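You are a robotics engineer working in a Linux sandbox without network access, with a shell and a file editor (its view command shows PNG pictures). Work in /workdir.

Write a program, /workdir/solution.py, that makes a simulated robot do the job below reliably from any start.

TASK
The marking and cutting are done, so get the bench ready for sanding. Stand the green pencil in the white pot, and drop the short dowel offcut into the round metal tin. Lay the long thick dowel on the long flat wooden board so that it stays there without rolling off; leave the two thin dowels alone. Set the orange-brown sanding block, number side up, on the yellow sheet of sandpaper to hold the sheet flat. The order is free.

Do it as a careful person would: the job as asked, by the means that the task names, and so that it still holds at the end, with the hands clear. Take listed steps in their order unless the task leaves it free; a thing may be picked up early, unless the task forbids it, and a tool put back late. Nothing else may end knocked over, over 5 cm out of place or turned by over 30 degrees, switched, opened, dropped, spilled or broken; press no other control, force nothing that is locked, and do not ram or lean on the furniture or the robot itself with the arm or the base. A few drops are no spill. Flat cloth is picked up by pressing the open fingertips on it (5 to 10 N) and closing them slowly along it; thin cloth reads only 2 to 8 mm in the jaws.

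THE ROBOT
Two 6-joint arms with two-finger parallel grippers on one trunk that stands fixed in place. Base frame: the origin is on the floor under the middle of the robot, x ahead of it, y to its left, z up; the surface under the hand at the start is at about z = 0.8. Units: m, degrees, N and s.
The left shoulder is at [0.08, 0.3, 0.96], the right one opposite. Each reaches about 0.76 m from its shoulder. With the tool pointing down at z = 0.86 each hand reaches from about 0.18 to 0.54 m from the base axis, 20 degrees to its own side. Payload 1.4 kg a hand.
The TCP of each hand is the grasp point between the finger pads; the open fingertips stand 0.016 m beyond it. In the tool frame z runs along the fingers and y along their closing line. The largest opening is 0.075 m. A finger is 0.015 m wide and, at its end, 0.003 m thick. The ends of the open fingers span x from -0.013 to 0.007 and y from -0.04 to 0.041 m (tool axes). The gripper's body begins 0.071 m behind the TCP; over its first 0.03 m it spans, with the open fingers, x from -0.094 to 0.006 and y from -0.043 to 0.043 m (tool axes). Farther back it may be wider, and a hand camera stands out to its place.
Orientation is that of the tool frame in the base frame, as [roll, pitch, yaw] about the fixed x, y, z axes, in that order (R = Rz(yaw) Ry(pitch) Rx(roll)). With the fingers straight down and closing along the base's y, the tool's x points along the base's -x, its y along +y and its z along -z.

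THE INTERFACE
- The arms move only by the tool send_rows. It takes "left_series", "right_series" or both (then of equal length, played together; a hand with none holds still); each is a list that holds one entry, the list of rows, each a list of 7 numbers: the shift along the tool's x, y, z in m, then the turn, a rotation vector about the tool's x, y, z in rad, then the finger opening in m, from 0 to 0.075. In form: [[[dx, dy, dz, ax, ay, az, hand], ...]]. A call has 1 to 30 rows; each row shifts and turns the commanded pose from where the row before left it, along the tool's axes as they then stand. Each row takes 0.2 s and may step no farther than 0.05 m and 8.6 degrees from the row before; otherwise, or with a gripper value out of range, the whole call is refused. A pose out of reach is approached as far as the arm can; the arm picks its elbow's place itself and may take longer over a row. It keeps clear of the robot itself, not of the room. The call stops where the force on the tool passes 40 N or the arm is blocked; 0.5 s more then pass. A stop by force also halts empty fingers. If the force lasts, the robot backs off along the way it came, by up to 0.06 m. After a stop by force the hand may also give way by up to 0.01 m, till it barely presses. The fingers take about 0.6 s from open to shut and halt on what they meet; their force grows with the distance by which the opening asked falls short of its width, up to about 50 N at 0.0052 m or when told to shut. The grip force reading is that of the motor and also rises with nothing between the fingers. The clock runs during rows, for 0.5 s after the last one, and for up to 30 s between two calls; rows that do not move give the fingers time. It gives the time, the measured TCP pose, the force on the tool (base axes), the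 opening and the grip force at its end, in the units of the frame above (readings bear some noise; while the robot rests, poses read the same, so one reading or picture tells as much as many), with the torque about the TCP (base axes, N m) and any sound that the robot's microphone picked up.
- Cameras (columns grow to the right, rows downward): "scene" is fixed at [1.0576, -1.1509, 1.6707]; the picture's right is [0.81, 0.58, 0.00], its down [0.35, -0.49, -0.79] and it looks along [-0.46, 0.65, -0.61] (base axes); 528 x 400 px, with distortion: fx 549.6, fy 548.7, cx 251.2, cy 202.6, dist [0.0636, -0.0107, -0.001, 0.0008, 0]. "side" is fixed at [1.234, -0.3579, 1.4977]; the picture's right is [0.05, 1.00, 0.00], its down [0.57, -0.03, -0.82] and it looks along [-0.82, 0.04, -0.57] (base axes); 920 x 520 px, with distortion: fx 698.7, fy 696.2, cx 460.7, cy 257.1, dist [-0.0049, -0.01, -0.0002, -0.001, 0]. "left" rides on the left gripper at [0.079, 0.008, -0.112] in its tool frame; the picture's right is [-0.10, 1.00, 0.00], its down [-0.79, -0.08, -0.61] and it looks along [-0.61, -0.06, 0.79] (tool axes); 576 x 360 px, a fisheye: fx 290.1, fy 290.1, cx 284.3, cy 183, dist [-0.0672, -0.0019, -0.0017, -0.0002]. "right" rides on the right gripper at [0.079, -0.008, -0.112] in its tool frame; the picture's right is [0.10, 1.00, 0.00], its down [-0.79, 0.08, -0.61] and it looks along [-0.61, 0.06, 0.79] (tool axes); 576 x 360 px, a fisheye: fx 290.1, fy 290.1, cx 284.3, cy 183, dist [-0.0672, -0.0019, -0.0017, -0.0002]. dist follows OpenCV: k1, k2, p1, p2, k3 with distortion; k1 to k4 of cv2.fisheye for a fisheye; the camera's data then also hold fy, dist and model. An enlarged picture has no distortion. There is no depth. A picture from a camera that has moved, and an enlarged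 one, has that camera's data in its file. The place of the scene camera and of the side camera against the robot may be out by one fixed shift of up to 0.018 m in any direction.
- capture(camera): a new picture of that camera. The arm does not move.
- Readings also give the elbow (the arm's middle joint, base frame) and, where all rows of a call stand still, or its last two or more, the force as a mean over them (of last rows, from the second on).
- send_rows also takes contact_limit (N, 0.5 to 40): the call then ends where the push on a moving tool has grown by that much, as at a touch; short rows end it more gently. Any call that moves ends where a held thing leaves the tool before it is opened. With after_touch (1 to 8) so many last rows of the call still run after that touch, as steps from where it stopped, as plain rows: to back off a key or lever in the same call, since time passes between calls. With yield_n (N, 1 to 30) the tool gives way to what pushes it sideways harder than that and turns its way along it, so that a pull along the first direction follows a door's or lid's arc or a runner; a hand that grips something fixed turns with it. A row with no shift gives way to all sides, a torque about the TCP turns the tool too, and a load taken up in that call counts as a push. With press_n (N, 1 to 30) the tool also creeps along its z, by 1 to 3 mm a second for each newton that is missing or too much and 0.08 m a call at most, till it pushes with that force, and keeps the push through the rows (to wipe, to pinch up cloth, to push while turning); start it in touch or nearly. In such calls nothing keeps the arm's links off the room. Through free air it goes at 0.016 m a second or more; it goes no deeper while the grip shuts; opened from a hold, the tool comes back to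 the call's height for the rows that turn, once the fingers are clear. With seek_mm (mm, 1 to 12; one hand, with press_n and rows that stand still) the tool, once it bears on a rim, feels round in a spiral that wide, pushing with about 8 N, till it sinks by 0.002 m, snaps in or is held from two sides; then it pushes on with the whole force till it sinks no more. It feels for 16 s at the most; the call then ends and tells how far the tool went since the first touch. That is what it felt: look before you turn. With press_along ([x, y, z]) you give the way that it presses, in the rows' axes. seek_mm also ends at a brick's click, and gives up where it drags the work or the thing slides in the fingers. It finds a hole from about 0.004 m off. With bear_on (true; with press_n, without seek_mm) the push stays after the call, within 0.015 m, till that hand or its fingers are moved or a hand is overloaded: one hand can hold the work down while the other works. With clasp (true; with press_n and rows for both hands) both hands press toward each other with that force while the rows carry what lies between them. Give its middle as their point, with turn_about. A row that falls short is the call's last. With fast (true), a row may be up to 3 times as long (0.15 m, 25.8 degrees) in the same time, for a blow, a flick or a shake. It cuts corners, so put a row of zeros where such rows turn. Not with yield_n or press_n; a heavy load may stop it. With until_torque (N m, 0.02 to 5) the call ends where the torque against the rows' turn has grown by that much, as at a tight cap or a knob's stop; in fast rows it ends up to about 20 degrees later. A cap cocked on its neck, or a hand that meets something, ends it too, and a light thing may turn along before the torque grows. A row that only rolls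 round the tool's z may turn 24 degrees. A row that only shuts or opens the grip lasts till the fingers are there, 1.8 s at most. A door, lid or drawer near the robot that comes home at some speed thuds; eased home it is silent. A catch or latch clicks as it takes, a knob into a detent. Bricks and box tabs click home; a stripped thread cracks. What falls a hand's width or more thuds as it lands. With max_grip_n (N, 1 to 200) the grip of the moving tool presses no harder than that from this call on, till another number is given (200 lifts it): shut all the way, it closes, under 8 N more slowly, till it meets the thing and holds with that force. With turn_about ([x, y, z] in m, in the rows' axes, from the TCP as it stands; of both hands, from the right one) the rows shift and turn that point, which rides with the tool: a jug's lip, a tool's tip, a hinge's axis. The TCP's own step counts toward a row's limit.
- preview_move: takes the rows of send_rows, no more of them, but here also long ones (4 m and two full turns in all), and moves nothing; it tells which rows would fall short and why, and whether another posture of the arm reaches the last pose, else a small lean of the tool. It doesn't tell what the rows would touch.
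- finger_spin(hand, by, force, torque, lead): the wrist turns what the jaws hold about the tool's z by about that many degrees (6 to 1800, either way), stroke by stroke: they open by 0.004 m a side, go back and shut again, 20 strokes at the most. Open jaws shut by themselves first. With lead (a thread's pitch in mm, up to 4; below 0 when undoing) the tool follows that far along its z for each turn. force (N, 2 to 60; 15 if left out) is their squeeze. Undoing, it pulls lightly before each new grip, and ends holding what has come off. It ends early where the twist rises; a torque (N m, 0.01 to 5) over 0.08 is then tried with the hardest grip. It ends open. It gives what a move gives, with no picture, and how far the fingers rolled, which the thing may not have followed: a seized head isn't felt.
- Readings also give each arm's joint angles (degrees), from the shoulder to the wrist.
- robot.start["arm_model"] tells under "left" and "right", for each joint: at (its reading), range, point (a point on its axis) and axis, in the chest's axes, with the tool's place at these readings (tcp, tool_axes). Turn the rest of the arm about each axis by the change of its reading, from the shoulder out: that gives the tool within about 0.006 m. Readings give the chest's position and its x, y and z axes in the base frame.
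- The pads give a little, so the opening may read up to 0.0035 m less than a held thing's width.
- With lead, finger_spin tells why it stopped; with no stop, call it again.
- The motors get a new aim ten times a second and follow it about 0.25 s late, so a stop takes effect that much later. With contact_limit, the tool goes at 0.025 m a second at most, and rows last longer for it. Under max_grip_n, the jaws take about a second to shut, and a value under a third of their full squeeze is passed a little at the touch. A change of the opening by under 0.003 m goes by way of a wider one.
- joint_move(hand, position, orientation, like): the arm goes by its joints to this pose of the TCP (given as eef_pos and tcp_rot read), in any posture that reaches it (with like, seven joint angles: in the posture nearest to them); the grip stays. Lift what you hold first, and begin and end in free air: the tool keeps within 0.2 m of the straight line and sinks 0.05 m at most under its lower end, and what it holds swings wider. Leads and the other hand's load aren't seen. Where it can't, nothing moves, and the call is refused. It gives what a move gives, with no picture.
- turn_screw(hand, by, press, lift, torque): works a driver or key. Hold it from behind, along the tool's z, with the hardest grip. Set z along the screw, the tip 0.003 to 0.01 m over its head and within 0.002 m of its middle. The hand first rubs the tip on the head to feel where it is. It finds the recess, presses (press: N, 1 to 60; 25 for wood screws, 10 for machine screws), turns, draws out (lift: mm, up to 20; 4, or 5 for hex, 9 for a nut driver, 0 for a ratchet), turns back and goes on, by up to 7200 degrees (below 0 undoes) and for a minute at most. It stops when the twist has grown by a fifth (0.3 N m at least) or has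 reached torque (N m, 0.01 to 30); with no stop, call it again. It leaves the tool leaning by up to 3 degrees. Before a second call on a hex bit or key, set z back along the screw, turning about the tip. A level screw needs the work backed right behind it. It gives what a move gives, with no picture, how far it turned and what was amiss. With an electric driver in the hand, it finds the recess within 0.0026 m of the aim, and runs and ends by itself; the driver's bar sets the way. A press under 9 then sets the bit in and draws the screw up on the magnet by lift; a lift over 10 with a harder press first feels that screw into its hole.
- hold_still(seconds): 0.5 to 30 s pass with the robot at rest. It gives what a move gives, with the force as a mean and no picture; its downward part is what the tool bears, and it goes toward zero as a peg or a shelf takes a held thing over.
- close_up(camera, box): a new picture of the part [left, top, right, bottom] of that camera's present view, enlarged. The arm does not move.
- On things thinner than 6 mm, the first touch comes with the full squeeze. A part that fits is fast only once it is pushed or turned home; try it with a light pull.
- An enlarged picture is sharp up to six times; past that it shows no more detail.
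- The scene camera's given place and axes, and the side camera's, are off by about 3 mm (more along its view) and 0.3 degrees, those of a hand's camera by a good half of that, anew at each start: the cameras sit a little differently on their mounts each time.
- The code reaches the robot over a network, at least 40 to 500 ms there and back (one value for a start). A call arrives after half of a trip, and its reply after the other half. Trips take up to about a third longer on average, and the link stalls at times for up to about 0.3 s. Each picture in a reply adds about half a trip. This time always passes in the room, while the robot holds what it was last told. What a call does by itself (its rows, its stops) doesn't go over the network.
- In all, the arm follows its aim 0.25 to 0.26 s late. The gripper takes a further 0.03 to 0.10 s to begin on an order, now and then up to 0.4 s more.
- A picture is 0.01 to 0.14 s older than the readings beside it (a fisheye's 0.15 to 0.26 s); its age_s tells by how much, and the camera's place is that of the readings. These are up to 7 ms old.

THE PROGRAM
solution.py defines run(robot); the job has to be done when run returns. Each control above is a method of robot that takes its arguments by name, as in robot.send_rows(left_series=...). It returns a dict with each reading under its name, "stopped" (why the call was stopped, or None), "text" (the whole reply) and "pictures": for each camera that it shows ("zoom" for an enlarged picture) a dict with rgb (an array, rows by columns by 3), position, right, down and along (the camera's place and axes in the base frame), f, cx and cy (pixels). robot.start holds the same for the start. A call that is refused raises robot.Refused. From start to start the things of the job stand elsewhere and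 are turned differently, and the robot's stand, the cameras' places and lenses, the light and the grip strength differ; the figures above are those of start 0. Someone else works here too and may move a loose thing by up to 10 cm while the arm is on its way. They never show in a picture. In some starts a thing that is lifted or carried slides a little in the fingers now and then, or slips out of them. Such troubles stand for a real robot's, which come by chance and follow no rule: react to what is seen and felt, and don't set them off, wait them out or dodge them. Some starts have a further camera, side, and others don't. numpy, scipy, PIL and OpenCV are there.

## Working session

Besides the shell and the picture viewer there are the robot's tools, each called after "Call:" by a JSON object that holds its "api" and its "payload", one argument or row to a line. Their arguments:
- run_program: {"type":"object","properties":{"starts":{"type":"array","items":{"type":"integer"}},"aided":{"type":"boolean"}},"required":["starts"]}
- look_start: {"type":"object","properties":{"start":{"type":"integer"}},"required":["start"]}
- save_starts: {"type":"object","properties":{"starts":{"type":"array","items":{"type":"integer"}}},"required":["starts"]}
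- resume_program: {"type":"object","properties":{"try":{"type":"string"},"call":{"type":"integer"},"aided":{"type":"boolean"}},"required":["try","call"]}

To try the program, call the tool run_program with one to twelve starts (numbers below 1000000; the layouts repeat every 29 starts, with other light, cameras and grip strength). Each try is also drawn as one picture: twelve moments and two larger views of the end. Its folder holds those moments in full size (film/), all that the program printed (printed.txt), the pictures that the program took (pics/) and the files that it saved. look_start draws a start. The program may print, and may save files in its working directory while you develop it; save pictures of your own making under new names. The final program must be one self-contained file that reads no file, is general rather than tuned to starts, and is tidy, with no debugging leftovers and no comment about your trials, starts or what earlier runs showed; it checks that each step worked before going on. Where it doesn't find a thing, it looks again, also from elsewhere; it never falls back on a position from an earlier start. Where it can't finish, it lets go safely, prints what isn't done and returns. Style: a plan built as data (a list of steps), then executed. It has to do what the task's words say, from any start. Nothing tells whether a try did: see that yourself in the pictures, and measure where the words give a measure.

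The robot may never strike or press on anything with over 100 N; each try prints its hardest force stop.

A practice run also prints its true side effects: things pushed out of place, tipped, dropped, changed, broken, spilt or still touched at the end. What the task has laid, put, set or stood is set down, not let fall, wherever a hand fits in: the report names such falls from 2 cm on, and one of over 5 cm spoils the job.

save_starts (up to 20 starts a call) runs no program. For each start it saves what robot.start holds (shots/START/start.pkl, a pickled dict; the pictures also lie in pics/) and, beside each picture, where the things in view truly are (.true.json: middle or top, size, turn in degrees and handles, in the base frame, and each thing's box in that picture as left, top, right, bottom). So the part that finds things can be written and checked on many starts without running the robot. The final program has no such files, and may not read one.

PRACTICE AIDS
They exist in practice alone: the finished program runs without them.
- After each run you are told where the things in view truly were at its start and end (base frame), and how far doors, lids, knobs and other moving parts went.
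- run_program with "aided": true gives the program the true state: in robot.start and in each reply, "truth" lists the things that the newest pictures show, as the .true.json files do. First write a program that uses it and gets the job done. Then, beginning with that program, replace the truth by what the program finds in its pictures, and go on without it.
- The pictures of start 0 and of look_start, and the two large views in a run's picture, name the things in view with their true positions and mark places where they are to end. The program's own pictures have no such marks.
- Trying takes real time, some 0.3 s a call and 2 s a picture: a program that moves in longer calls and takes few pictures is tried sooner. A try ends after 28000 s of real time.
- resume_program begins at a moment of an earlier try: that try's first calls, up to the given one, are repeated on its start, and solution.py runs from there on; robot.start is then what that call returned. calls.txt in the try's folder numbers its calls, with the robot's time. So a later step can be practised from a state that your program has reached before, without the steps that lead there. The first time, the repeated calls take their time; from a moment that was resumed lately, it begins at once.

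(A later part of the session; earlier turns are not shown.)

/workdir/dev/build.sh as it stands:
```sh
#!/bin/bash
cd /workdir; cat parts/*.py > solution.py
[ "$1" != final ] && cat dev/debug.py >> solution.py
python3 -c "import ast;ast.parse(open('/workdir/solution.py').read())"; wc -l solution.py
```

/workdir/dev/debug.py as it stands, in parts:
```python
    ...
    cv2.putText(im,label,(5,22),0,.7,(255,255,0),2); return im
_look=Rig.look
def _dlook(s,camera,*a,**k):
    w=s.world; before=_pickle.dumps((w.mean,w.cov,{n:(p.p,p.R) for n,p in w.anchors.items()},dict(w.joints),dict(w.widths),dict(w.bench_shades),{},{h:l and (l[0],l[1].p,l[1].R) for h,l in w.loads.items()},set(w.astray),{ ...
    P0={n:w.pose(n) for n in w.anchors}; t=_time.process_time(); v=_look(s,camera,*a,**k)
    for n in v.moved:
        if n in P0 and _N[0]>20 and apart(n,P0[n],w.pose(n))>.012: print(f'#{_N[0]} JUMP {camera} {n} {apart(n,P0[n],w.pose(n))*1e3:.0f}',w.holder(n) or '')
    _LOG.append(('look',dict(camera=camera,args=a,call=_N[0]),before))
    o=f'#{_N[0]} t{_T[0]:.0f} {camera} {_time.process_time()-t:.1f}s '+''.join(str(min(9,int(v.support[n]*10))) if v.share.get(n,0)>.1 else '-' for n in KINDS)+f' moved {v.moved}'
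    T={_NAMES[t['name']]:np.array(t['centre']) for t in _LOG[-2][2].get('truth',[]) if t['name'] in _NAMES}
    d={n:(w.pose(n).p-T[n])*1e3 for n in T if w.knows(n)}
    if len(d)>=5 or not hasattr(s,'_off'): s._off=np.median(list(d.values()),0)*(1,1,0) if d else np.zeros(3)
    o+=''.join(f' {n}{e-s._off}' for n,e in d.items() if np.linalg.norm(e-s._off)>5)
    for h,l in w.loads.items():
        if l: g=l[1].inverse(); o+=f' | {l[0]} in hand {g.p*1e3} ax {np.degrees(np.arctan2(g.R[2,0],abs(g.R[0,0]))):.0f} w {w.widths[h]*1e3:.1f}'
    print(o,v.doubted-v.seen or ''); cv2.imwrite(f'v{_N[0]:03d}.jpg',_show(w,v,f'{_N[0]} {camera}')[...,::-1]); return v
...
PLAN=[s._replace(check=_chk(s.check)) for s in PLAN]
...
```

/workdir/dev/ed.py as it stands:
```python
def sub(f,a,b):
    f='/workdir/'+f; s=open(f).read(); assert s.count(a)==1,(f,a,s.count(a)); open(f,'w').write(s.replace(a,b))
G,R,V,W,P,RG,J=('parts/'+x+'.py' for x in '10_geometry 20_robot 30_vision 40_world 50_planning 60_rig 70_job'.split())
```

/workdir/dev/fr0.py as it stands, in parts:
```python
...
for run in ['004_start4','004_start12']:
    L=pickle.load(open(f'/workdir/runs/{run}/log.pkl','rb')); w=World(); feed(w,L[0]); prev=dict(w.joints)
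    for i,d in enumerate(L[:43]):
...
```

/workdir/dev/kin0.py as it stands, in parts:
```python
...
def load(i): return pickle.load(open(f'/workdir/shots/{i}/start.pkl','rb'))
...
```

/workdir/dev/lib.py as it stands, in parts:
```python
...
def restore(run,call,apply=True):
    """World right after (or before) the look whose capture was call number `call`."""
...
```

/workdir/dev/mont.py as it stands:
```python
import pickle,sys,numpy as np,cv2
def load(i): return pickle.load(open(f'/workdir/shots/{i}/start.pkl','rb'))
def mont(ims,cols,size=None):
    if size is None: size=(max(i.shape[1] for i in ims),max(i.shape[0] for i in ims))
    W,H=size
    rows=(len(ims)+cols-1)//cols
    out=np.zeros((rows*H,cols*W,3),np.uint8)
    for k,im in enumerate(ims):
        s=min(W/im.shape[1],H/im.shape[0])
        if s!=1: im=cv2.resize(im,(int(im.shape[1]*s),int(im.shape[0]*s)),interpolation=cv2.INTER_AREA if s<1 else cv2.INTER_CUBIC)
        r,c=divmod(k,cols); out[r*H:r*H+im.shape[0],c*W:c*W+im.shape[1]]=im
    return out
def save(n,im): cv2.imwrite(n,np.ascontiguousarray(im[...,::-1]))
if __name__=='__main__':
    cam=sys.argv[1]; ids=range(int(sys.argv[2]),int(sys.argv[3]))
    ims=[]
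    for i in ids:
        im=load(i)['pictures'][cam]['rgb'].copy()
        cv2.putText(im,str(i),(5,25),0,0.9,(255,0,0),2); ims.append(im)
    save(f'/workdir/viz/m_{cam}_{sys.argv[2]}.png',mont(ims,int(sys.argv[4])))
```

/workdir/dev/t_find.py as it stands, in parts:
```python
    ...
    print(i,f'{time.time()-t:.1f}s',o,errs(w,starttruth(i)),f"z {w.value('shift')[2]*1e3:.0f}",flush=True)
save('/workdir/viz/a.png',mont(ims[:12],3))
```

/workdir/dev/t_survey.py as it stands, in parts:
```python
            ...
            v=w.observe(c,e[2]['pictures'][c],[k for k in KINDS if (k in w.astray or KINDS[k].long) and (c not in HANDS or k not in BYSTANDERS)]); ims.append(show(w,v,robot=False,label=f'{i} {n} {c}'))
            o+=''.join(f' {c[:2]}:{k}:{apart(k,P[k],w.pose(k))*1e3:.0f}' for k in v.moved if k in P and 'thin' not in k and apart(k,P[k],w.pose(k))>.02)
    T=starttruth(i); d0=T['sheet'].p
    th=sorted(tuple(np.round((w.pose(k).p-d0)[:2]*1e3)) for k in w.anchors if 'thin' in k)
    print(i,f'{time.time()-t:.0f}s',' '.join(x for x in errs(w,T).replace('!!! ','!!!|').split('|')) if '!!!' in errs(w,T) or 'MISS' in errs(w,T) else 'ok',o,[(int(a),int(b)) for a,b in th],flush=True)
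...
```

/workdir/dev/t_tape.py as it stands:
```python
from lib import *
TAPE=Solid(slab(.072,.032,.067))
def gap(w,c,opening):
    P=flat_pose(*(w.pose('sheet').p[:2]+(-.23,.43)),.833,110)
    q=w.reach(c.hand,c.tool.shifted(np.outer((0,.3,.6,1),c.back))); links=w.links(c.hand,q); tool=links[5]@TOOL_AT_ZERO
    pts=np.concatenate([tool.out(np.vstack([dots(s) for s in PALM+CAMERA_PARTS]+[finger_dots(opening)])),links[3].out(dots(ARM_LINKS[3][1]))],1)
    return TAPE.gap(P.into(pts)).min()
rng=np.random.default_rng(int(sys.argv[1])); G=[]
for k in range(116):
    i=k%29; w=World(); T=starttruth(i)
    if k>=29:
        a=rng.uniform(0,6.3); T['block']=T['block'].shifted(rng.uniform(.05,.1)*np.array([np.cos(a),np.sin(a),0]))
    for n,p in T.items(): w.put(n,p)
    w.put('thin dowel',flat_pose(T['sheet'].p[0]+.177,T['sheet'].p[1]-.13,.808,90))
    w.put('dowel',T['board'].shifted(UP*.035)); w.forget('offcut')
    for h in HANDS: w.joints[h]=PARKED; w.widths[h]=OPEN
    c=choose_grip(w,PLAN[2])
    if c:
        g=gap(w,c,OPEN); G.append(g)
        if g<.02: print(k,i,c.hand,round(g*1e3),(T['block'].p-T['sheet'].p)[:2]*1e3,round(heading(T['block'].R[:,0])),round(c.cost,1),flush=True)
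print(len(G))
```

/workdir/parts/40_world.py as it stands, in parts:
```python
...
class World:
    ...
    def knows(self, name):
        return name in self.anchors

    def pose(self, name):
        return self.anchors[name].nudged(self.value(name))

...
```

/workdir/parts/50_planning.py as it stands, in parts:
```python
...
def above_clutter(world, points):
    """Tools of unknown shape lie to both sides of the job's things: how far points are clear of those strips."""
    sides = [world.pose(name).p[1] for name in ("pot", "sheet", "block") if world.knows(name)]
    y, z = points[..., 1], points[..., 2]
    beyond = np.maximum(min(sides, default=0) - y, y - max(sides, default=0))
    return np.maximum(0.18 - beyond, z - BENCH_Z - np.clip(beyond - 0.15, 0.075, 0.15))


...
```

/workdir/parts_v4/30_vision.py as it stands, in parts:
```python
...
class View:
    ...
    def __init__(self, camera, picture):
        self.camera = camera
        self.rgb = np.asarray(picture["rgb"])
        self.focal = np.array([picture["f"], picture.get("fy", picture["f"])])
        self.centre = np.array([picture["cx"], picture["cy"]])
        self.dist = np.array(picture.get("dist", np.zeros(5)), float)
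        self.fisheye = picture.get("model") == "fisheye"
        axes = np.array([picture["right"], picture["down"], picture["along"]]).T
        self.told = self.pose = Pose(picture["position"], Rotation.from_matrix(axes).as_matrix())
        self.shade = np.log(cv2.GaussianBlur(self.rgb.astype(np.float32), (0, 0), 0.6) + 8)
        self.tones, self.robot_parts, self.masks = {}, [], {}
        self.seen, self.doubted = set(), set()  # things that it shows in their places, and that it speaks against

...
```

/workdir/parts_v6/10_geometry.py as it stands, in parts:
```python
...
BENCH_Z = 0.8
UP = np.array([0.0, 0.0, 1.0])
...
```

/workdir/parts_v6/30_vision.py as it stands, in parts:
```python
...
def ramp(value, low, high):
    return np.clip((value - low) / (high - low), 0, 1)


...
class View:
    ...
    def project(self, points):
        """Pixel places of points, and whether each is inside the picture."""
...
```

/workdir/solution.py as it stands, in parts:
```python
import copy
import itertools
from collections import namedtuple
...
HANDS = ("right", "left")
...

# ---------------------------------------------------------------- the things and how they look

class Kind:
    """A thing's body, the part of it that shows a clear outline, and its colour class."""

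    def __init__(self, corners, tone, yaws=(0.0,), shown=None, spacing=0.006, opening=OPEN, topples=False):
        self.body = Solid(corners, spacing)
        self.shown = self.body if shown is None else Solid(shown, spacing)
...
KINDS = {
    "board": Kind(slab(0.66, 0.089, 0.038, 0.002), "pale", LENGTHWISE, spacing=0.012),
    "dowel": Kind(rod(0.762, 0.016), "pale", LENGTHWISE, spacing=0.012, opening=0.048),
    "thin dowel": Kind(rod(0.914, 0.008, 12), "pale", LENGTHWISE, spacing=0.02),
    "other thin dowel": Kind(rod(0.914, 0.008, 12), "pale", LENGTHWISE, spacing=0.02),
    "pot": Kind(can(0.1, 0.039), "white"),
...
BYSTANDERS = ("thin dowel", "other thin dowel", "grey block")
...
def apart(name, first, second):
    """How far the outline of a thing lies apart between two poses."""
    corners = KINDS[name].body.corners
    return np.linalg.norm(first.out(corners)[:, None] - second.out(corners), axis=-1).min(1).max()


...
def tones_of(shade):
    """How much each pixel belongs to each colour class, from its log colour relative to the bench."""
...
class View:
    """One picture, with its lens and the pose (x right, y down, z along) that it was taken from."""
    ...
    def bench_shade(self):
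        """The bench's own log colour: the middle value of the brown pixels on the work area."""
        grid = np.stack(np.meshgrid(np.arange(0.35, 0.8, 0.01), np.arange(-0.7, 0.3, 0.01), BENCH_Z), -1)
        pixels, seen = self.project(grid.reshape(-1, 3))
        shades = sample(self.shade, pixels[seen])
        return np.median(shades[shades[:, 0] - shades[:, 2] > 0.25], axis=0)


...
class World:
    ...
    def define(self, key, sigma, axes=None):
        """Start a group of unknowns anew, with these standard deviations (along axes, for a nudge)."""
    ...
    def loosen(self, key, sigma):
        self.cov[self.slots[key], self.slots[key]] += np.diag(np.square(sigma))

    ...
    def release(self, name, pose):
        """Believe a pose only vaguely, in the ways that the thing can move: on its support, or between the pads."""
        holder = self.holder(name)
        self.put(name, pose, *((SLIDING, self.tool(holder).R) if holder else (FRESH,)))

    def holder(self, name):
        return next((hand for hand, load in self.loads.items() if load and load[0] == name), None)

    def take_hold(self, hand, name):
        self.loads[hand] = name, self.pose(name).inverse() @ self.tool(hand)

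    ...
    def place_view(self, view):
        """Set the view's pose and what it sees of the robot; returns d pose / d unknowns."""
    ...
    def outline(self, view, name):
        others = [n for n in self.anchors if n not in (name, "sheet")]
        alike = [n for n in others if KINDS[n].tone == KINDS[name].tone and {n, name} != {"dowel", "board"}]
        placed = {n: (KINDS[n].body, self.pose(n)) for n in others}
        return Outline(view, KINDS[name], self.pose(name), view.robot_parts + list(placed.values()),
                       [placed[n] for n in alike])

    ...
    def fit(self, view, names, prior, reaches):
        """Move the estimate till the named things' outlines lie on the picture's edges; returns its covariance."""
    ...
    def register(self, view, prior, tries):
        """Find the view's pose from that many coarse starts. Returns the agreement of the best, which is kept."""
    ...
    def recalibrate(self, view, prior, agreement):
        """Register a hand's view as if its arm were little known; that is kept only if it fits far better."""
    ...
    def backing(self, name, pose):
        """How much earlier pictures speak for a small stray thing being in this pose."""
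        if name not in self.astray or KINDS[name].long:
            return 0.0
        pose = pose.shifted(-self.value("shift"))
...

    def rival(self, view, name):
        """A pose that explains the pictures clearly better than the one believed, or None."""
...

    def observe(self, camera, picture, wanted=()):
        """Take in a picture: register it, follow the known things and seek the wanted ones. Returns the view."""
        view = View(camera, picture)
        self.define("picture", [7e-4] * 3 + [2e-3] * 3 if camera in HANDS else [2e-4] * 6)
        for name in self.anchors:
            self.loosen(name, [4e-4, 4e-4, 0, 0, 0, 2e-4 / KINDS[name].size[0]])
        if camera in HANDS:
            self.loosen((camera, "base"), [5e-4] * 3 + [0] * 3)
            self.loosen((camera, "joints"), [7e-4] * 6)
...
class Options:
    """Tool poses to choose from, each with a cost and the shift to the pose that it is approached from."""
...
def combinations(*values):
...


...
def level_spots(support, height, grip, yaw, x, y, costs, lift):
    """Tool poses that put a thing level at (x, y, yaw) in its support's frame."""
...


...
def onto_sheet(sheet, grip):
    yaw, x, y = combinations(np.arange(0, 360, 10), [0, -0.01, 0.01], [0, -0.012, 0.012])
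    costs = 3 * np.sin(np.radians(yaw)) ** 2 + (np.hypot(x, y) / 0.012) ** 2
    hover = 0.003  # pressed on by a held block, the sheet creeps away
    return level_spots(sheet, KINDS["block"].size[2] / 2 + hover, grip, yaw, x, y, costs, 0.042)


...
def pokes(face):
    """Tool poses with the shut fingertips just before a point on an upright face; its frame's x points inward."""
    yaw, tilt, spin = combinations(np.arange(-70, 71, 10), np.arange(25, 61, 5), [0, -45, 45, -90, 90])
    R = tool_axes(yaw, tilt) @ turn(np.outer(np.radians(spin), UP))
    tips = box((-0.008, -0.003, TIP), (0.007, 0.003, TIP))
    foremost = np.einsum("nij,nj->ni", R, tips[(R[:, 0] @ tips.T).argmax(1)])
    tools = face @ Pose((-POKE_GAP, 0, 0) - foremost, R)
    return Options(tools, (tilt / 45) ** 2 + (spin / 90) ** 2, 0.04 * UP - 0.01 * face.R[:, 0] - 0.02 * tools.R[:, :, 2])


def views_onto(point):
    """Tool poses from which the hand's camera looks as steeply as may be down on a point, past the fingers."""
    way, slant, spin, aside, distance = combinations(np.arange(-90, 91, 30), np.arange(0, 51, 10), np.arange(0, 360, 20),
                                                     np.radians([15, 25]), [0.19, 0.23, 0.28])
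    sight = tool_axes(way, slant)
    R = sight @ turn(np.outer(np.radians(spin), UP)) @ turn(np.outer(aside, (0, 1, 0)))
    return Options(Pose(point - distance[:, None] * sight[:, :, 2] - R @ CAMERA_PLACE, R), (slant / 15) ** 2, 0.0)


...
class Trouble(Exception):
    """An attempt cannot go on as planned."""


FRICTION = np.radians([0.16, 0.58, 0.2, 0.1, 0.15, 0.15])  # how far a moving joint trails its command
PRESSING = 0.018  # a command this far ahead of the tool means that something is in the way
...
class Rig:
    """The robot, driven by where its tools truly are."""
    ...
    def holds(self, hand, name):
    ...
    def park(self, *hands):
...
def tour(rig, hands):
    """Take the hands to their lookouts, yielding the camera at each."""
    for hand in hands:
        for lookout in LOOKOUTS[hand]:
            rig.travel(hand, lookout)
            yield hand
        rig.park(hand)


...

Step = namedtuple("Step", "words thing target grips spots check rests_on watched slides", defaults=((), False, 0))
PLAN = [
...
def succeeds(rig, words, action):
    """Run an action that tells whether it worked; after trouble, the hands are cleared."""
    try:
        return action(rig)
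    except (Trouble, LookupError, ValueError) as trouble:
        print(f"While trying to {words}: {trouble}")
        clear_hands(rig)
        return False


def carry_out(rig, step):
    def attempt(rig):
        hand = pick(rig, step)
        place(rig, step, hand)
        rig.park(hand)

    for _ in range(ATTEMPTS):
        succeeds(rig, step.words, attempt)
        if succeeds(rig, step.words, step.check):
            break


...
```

```bash
cd /workdir/dev && export OPENBLAS_NUM_THREADS=1 && python3 - <<'E'
from lib import *
ims=[]
for run in ('027_start252','027_start254','023_start238','023_start235'):
    L=pickle.load(open(f'/workdir/runs/{run}/log.pkl','rb'))
    calls=[e[1]['call'] for e in L if e[0]=='look'][:2]
    for c in calls:
        w,v,*_=restore(run,c)
        p=w.pose('sheet').p+(-.23,.43,.033); x,y=v.project(p)[0].astype(int); R=45 if v.camera=='scene' else 70
        pad=lambda a:np.pad(a,((R,R),(R,R))+((0,0),)*(a.ndim-2))[y:y+2*R,x:x+2*R]
        light=(v.shade-w.bench_shades[v.camera])[...,1]
        ims.append(np.vstack([cv2.resize(pad(v.rgb),(240,240),interpolation=cv2.INTER_CUBIC),cv2.resize(np.repeat((pad(ramp(-light,.35,.75))*255).astype(np.uint8)[...,None],3,2),(240,240))]))
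cv2.imwrite('/workdir/viz/a.png',np.hstack(ims)[...,::-1])
E
```

```text
(no output)
```

View /workdir/viz/a.png

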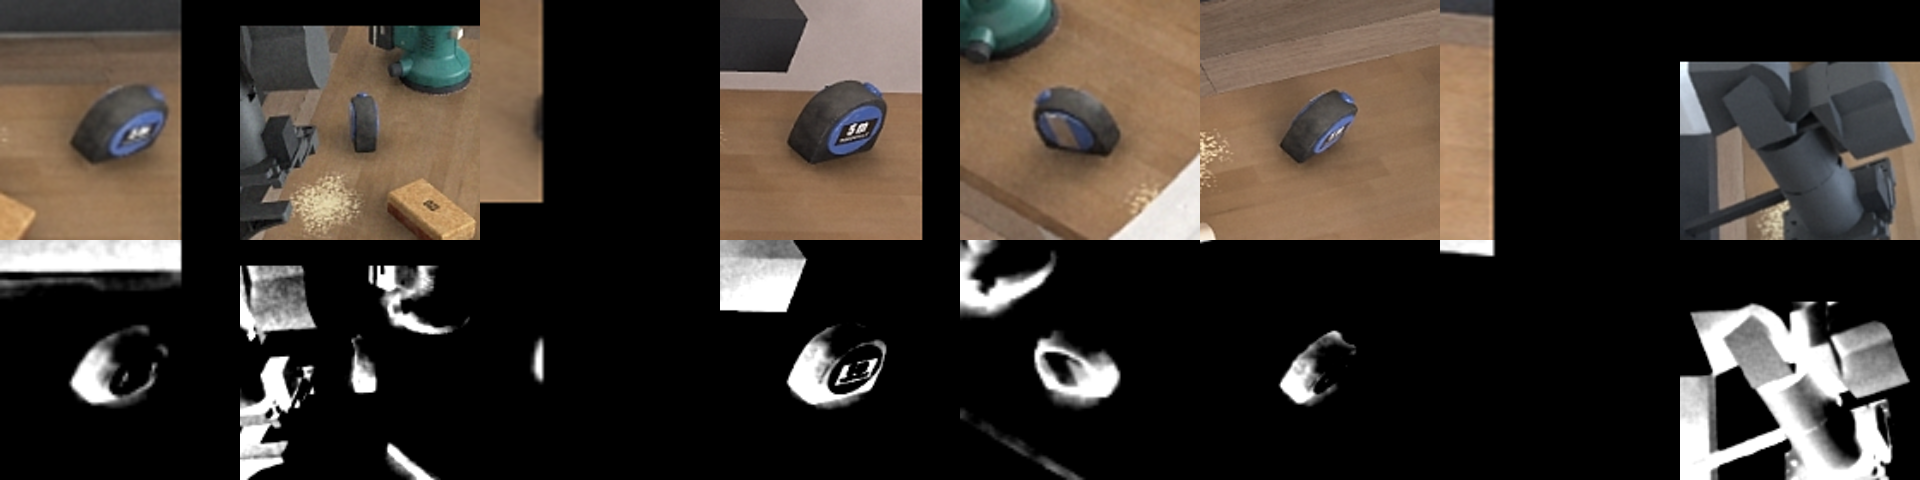

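```bash
cd /workdir/dev && export OPENBLAS_NUM_THREADS=1 && cat > /tmp/e.py <<'E'
from ed import *
sub(P,'''    """Tools of unknown shape lie to both sides of the job's things: how far points are clear of those strips."""
    sides = [world.pose(name).p[1] for name in ("pot", "sheet", "block") if world.knows(name)]
    y, z = points[..., 1], points[..., 2]
    beyond = np.maximum(min(sides, default=0) - y, y - max(sides, default=0))
    return np.maximum(0.18 - beyond, z - BENCH_Z - np.clip(beyond - 0.15, 0.075, 0.15))
''','''    """How far points are clear of the strips where other tools lie: beside the job's things and past the board."""
    sides = [world.pose(name).p[1] for name in ("pot", "sheet", "block") if world.knows(name)]
    x, y, height = np.moveaxis(points - UP * BENCH_Z, -1, 0)
    beyond = np.maximum(min(sides, default=0) - y, y - max(sides, default=0))
    clear = np.maximum(0.18 - beyond, height - np.clip(beyond - 0.15, 0.075, 0.15))
    if world.knows("board"):
        board = world.pose("board").p
        clear = np.minimum(clear, np.max([x - board[0] - 0.05, 0.6 - abs(y - board[1]), height - 0.075], axis=0))
    return clear
''')
E
PYTHONPATH=. python3 /tmp/e.py; python3 t_tape.py 0 & python3 t_plan.py "range(29)" 0 | cut -c1-160; wait; tail -14 fp.txt | cut -c1-200 | tail -5
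```

```text
20 20 left 15 [-99. 251.] 137 10.9
110
5 block l c7 t48 r0 > c5 t48 r0 |  1s
6 block NONE push ['r c3 t45 r30', 'l c3 t45 r-30'] to [594.   7.] 74 > block r c2 t48 r0 > c0 t48 r0 |  3s
11 pencil r c9 t30 r0pencil r c9 t30 r0 > c8 t60 r-22 |  4s
18 block r c6 t52 r-5 > c1 t52 r-5 |  1s
20 block l c11 t52 r5 push ['r c3 t30 r21', 'l c3 t25 r-17'] to [371.  91.] 122 > block r c1 t30 r0 > c0 t30 r0 |  8s
022_start230  {'tin': (0, 142), 'pot': (0, 219)} recal tried 44
022_start231  {'tin': (0, 62), 'pot': (0, 124)} recal tried 15
022_start232  {'tin': (0, 64), 'pot': (0, 126)} recal tried 7
022_start233  {'tin': (0, 64), 'pot': (0, 137)} recal tried 12
022_start234  {'tin': (0, 63), 'pot': (0, 140)} recal tried 7
```

```bash
cd /workdir && dev/build.sh final && python3 - <<'E'
import ast,re,collections
s=open('solution.py').read(); t=ast.parse(s)
names=collections.Counter(re.findall(r'[A-Za-z_]\w*',s))
for n in ast.walk(t):
    if isinstance(n,(ast.FunctionDef,ast.ClassDef)) and names[n.name]<2: print('unused def',n.name)
    if isinstance(n,ast.Name) and isinstance(n.ctx,ast.Store) and names[n.id]<2: print('unused name',n.id,n.lineno)
    if isinstance(n,ast.Attribute) and isinstance(n.ctx,ast.Store) and names[n.attr]<2: print('unused attr',n.attr,n.lineno)
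for f in ast.walk(t):
    if isinstance(f,ast.FunctionDef):
        st={n.id for n in ast.walk(f) if isinstance(n,ast.Name) and isinstance(n.ctx,ast.Store)}|{a.arg for a in f.args.args}
        ld={n.id for n in ast.walk(f) if isinstance(n,ast.Name) and isinstance(n.ctx,ast.Load)}
        if st-ld-{'_','self'}: print(f.name,st-ld-{'_','self'})
for i,l in enumerate(s.splitlines(),1):
    if len(l)>120: print('long',i,len(l))
E
grep -n "\.share\b\|\.support\b\|\.moved\|\.told\|\.left\b\|\.right\b\|ANY_YAW\|inset" solution.py | cut -c1-140; python3 -m pyflakes solution.py 2>&1 | head -3
```

```text
1744 solution.py
unused def run
unused def __matmul__
unused def __getitem__
long 1132 121
long 1137 121
93:        self.middles, self.spans, self.left, self.right = np.moveaxis(np.array(pieces), 1, 0)
233:            self.turns = np.vstack([self.turns, turn(np.outer(np.radians(ANY_YAW[::4]), UP)) @ turn([0, np.pi / 2, 0])])
238:        self.inset = min(0.006, half[1])
244:ANY_YAW = np.arange(0, 180, 5)
253:    "block": Kind(slab(0.12, 0.064, 0.032, 0.003), "cork", ANY_YAW),
254:    "sheet": Kind(slab(0.14, 0.115, 0.0005), "yellow", ANY_YAW),
255:    "pencil": Kind(rod(0.172, 0.004, 12), "green", ANY_YAW, shown=rod(0.133, 0.0038, 12), opening=0.024),
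256:    "grey block": Kind(slab(0.12, 0.064, 0.032, 0.003), "white", ANY_YAW),
313:        self.told = self.pose = Pose(picture["position"], Rotation.from_matrix(axes).as_matrix())
315:        self.tones, self.robot_parts, self.masks, self.moved = {}, [], {}, []
373:    left_seen = (solid.left * to_eye).sum(1) > 0
374:    on_outline = left_seen != ((solid.right * to_eye).sum(1) > 0)
376:        on_outline &= abs(np.where(left_seen, solid.left[:, 0], solid.right[:, 0])) < 0.5
378:    outward *= np.sign((outward * (solid.left + solid.right)[on_outline]).sum(1))[:, None]
390:        self.share = lengths[seen].sum() / max(lengths.sum(), 1e-9)
432:    probes = np.vstack([points[pick] - kind.inset * outward[pick], points[pick] + 0.007 * outward[pick],
625:            mount = (Pose(SHOULDER[hand]) @ link_poses(joints)[5] @ TOOL_AT_ZERO).inverse() @ view.told
636:            pose = view.told.nudged(self.value(view.camera)).shifted(self.value("shift"))
707:        return weights @ [outline.support() for outline in outlines] / (weights.sum() + 2)
740:        support = outline.support() * (outline.share > 0.2)
742:        return support, support * (0.7 + 0.3 * ramp(outline.share, 0.2, 0.7)) + colour
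844:        doubtful = [name for name, outline in outlines.items() if outline.share > 0.4 and outline.support() < 0.35]
848:                view.moved.append(name)
852:        if view.moved:
855:        view.share = {name: outline.share for name, outline in outlines.items()}
856:        view.support = {name: outline.support() for name, outline in outlines.items()}
857:        view.seen = {name for name in outlines if view.support[name] > 0.5 and view.share[name] > 0.15}
858:        view.doubted |= {name for name in outlines if view.support[name] < 0.4 and view.share[name] > 0.15}
859:        self.cov = self.fit(view, [name for name in outlines if view.support[name] > 0.4], prior, (3, 2))
python3.13: No module named pyflakes
```

```bash
cd /workdir/dev && export OPENBLAS_NUM_THREADS=1 && cp -r ../parts ../parts_v7 && cat > /tmp/e.py <<'E'
from ed import *
sub(G,"import copy\n",'''"""Get the bench ready for sanding.

The known shapes of the things are fitted to the edges in every picture. One joint estimate holds their places, the
cameras' errors and the arms' calibration, so that each look also tells where the fingers truly are. PLAN, at the end
of the file, lists the four steps. Each is a pick and a place, chosen for reach and clearance, watched on the way,
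checked in pictures afterwards and tried again if the check fails.
"""
import copy
''')
sub(V,'''ANY_YAW = np.arange(0, 180, 5)
LENGTHWISE = np.arange(60, 120, 1.0)
''','')
sub(V,'''how they look

class Kind:''','''how they look

ANY_YAW = np.arange(0, 180, 5)
LENGTHWISE = np.arange(60, 120, 1.0)  # long things lie roughly along the bench


class Kind:''')
sub(V,"self.tones, self.robot_parts, self.masks, self.moved = {}, [], {}, []","self.tones, self.robot_parts, self.masks = {}, [], {}")
s=open('/workdir/'+W).read()
a=s.index('    def observe(')
s=s[:a]+'''    def let_drift(self, camera):
        """Allow for what may have changed a little since the last picture."""
        self.define("picture", [7e-4] * 3 + [2e-3] * 3 if camera in HANDS else [2e-4] * 6)
        for name in self.anchors:
            self.loosen(name, [4e-4, 4e-4, 0, 0, 0, 2e-4 / KINDS[name].size[0]])
        if camera in HANDS:
            self.loosen((camera, "base"), [5e-4] * 3 + [0] * 3)
            self.loosen((camera, "joints"), [7e-4] * 6)

    def relocate(self, view, wanted, prior):
        """Seek the wanted things, and those whose outlines the view plainly lacks, in other places."""
        from_above = view.pose.R[2, 2] < -0.35  # a level view has glare and little depth
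        outlines = {name: self.outline(view, name) for name in self.anchors
                    if from_above and name not in (*wanted, *BYSTANDERS) and not self.holder(name)}
        lacking = [name for name, outline in outlines.items() if outline.share > 0.4 and outline.support() < 0.35]
        moved = False
        for name in (*wanted, *lacking):
            pose = self.rival(view, name)
            if pose is not None:
                view.masks.pop(name, None)
                self.release(name, pose)
                prior[self.slots[name]], moved = 0, True
        if moved:
            self.fit(view, list(self.anchors), prior, (5, 3))

    def conclude(self, view, prior):
        """Note which things the view shows in their places, and make the last fit to those."""
        outlines = {name: self.outline(view, name) for name in self.anchors}
        support = {name: outline.support() for name, outline in outlines.items()}
        in_sight = {name for name, outline in outlines.items() if outline.share > 0.15}
        view.seen = {name for name in in_sight if support[name] > 0.5}
        view.doubted |= {name for name in in_sight if support[name] < 0.4}
        self.cov = self.fit(view, [name for name in outlines if support[name] > 0.4], prior, (3, 2))
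        self.astray -= {name for name in view.seen if KINDS[name].long or self.backing(name, self.pose(name)) > 2}
        for name in filter(self.holder, view.seen):
            self.take_hold(self.holder(name), name)

    def observe(self, camera, picture, wanted=()):
        """Take in a picture: register it, follow the known things and seek the wanted ones. Returns the view."""
        view, first = View(camera, picture), camera not in self.bench_shades
        self.let_drift(camera)
        self.place_view(view)
        if first:
            self.bench_shades[camera] = view.bench_shade()
        view.tones = tones_of(view.shade - self.bench_shades[camera])
        prior = self.mean.copy()
        if self.anchors:
            agreement = self.register(view, prior, 6 if first else 1)
            if camera in HANDS and agreement < 0.65:
                self.recalibrate(view, prior, agreement)
        self.relocate(view, wanted, prior)
        self.conclude(view, prior)
        return view
'''
open('/workdir/'+W,'w').write(s)
sub(P,'''    return Options(tools, (tilt / 45) ** 2 + (spin / 90) ** 2, 0.04 * UP - 0.01 * face.R[:, 0] - 0.02 * tools.R[:, :, 2])
''','''    backs = 0.04 * UP - 0.01 * face.R[:, 0] - 0.02 * tools.R[:, :, 2]
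    return Options(tools, (tilt / 45) ** 2 + (spin / 90) ** 2, backs)
''')
sub(P,'''    way, slant, spin, aside, distance = combinations(np.arange(-90, 91, 30), np.arange(0, 51, 10), np.arange(0, 360, 20),
                                                     np.radians([15, 25]), [0.19, 0.23, 0.28])
''','''    way, slant, spin, aside, distance = combinations(np.arange(-90, 91, 30), np.arange(0, 51, 10),
                                                     np.arange(0, 360, 20), np.radians([15, 25]), [0.19, 0.23, 0.28])
''')
sub(P,"hover = 0.003  # pressed on by a held block, the sheet creeps away\n    return level_spots(sheet, KINDS[\"block\"].size[2] / 2 + hover,","gap = 0.003  # so as not to drag the sheet\n    return level_spots(sheet, KINDS[\"block\"].size[2] / 2 + gap,")
sub(RG,'''    """An attempt cannot go on as planned."""

''','''    """An attempt cannot go on as planned."""


SETBACKS = (Trouble, LookupError, ValueError)  # the last two: a thing that is not known, a fit without a solution''')
sub(J,'''            rig.park(hand)
        except Trouble as trouble:''','''            rig.park(hand)
        except SETBACKS as trouble:''')
sub(J,"except (Trouble, LookupError, ValueError) as trouble:","except SETBACKS as trouble:")
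sub(J,'''def carry_out(rig, step):
''','''def carry_out(rig, step):
    """Try a step till its check holds."""
''')
sub(J,'''Step = namedtuple(''','''# rests_on: what the thing may touch as it is put down; watched: it is looked at again in the fingers before that;
# slides: how often it may be slid over the bench to where it can be gripped.
Step = namedtuple(''')
# debug wrapper computes what the view no longer keeps
sub('dev/debug.py',"    for n in v.moved:\n","    _deco(w,v,P0)\n    for n in v.moved:\n")
sub('dev/debug.py',"_look=Rig.look\n","""def _deco(w,v,P0):
    O={n:w.outline(v,n) for n in w.anchors}; v.share={n:o.share for n,o in O.items()}; v.support={n:o.support() for n,o in O.items()}
    v.moved=[n for n in w.anchors if n not in P0 or apart(n,P0[n],w.pose(n))>.005]
_look=Rig.look
""")
sub('dev/t_survey.py',"for k in v.moved if","for k in w.anchors if")
E
PYTHONPATH=. python3 /tmp/e.py; ./build.sh final; sed -n '/^class Trouble/,/^def read_pose/p' ../solution.py; sed -n '/^def succeeds/,$p' ../solution.py; (python3 t_survey.py "023*" > s1.txt 2>&1 &); python3 t_survey.py "026*" | cut -c1-150; sleep 100; cut -c1-150 s1.txt
```

```text
1768 solution.py
class Trouble(Exception):
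    """An attempt cannot go on as planned."""


SETBACKS = (Trouble, LookupError, ValueError)  # the last two: a thing that is not known, a fit without a solution
FRICTION = np.radians([0.16, 0.58, 0.2, 0.1, 0.15, 0.15])  # how far a moving joint trails its command
PRESSING = 0.018  # a command this far ahead of the tool means that something is in the way


def read_pose(hand, joints):
def succeeds(rig, words, action):
    """Run an action that tells whether it worked; after trouble, the hands are cleared."""
    try:
        return action(rig)
    except SETBACKS as trouble:
        print(f"While trying to {words}: {trouble}")
        clear_hands(rig)
        return False


def carry_out(rig, step):
    """Try a step till its check holds."""
    def attempt(rig):
        hand = pick(rig, step)
        place(rig, step, hand)
        rig.park(hand)

    for _ in range(ATTEMPTS):
        succeeds(rig, step.words, attempt)
        if succeeds(rig, step.words, step.check):
            break


def run(robot):
    rig, left = Rig(robot), PLAN
    succeeds(rig, "look the bench over", survey)
    for _ in range(ROUNDS):
        for step in left:
            carry_out(rig, step)
        left = [step for step in PLAN if not succeeds(rig, step.words, step.check)]
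        if not left:
            break
    clear_hands(rig)
    print("Not done: " + "; ".join(step.words for step in left) if left else "The bench is ready for sanding.")
243 18s off [3.3 3.6] pen 9 pot 5 off 0 tin 1 dow 1 boa 1 blo 2 she 1 [grey block MISSING]   [(181, -128), (221, 94)]
244 19s off [-7.5 -1.8] pen 5 pot 3 off 1 tin 0 dow 0 boa 0 blo 1 she 0 [grey block MISSING] [other thin dowel MISSING]   [(170, -149)]
245 18s off [-3.3  1.9] pen 3 pot 3 off 1 tin 0 dow 0 boa 1 blo 2 she 0 [grey block MISSING]   [(174, -129)]
246 18s off [-0.6 -4.6] pen 1 pot 3 off 1 tin 1 dow 1 boa 1 blo 1 she 1 [grey block MISSING]   [(176, -148)]
247 17s off [-6.8 11.8] pen 5 pot 1 off 0 tin 0 dow 1 boa 1 blo 1 she 1 gre 29!!! [other thin dowel MISSING]   sc:grey block:28 [(171, -118)]
248 20s ok  [(170, -125)]
249 18s off [-3.5  1.2] pen 7 pot 2 off 1 tin 0 dow 0 boa 1 blo 2 she 1 [grey block MISSING]   [(174, -130), (214, 135)]
250 19s off [-1.2  3.7] pen 4 pot 3 off 2 tin 1 dow 1 boa 2 blo 1 she 0 [grey block MISSING]   [(176, -127), (217, 241)]
221 19s off [-6.8 -4.8] pen 5 pot 4 off 1 tin 1 dow 1 boa 2 blo 1 she 0 gre 1 [other thin dowel MISSING]   [(171, -137)]
222 21s off [-5.3 -4.6] pen 3 pot 2 off 0 tin 1 dow 0 boa 1 blo 0 she 0 [grey block MISSING]   [(173, -134)]
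228 19s off [-5.7  1.9] pen 5 pot 2 off 1 tin 1 dow 0 boa 1 blo 0 she 0 gre 2 [other thin dowel MISSING]   [(172, -130)]
230 20s ok  [(173, -126)]
235 20s ok  [(171, -237), (211, 177)]
236 19s off [-2.8 -1.5] pen 4 pot 2 off 1 tin 1 dow 1 boa 1 blo 1 she 0 gre 1 [other thin dowel MISSING]   [(175, -134)]
237 18s off [-2.   1.6] pen 3 pot 3 off 1 tin 1 dow 146!!! boa 1 blo 1 she 0 gre 0   si:dowel:87 si:offcut:561 [(176, -127)]
238 24s ok  si:dowel:57 si:grey block:20 [(192, -132)]
239 19s off [-7.2  2.4] pen 5 pot 2 off 1 tin 0 dow 0 boa 0 blo 1 she 0 [grey block MISSING]   [(169, 46)]
240 22s off [ -0.  -13.9] pen 5 pot 4 off 1 tin 1 dow 1 boa 1 blo 1 she 1 [grey block MISSING]   si:pencil:25 [(177, -144)]
241 18s off [ 2.5 -1.6] pen 2 pot 3 off 5 tin 1 dow 96!!! boa 1 blo 1 she 1 gre 954/8!!! [other thin dowel MISSING]   si:dowel:111 [(180, -132)]
242 23s ok  [(169, -141), (207, -346)]
```

```bash
cd /workdir; ls; wc -l solution.py parts/*; ls dev; cat dev/sh.sh; cat dev/t_survey.py
```

```text
dev
parts
parts_v1
parts_v2
parts_v3
parts_v4
parts_v5
parts_v6
parts_v7
pics
runs
shots
solution.py
start0
viz
  1768 solution.py
   142 parts/10_geometry.py
    86 parts/20_robot.py
   277 parts/30_vision.py
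   378 parts/40_world.py
   332 parts/50_planning.py
   162 parts/60_rig.py
   391 parts/70_job.py
  3536 total
V.pkl
build.sh
cam0.py
col0.pkl
col0.py
core0.py
debug.py
ed.py
err0.pkl
err0.py
err1.py
err2.py
err3.py
exhead.py
exp_lag.py
exp_release.py
fp.txt
fr0.py
fr1.py
fr2.py
hack_back.py
kin.py
kin0.py
lib.py
mc1.txt
mc2.txt
mont.py
pnp.pkl
pnp.py
reach.py
s1.txt
s2.txt
sh.sh
t_a.py
t_b.py
t_c.py
t_cal.py
t_cl.py
t_clasp.py
t_d.py
t_dl.py
t_e.py
t_f.py
t_find.py
t_fp.py
t_g.py
t_h.py
t_held.py
t_l.py
t_lag.py
t_log.py
t_m.py
t_mc.py
t_mc2.py
t_ms.py
t_over.py
t_plan.py
t_push.py
t_r.py
t_r2.py
t_reg.py
t_rows.py
t_s2.py
t_sheet.py
t_skew.py
t_sl.py
t_survey.py
t_tape.py
tab.py
tr.py
vv.py
#!/bin/bash
awk -v a=$2 -v b=$3 '{n=$1; sub(/#/,"",n); n+=0; if(n>0)m=n; if(m>=a&&m<=b)print}' /workdir/runs/$1/trace.txt | cut -c1-${4:-150}
# replay the survey of logged runs: python t_survey.py GLOB [noside]
from lib import *
skip=sys.argv[2:]
for d in sorted(glob.glob(f'/workdir/runs/{sys.argv[1]}/log.pkl')):
    L=pickle.load(open(d,'rb')); w=World(); n=0; t=time.time(); i=int(d.split('start')[1].split('/')[0]); o=''; ims=[]
    for e in L:
        if e[0]!='look' and 'right_eef_pos' in e[2]: feed(w,e[2])
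        if e[0]=='capture':
            n+=1; c=e[1]['camera']
            if n>7: break
            if c in skip: continue
            P={k:w.pose(k) for k in w.anchors}
            v=w.observe(c,e[2]['pictures'][c],[k for k in KINDS if (k in w.astray or KINDS[k].long) and (c not in HANDS or k not in BYSTANDERS)]); ims.append(show(w,v,robot=False,label=f'{i} {n} {c}'))
            o+=''.join(f' {c[:2]}:{k}:{apart(k,P[k],w.pose(k))*1e3:.0f}' for k in w.anchors if k in P and 'thin' not in k and apart(k,P[k],w.pose(k))>.02)
    T=starttruth(i); d0=T['sheet'].p
    th=sorted(tuple(np.round((w.pose(k).p-d0)[:2]*1e3)) for k in w.anchors if 'thin' in k)
    print(i,f'{time.time()-t:.0f}s',' '.join(x for x in errs(w,T).replace('!!! ','!!!|').split('|')) if '!!!' in errs(w,T) or 'MISS' in errs(w,T) else 'ok',o,[(int(a),int(b)) for a,b in th],flush=True)
    save(f'/workdir/viz/s{i}{len(skip)}.png',mont(ims,3,(576,360)))
```

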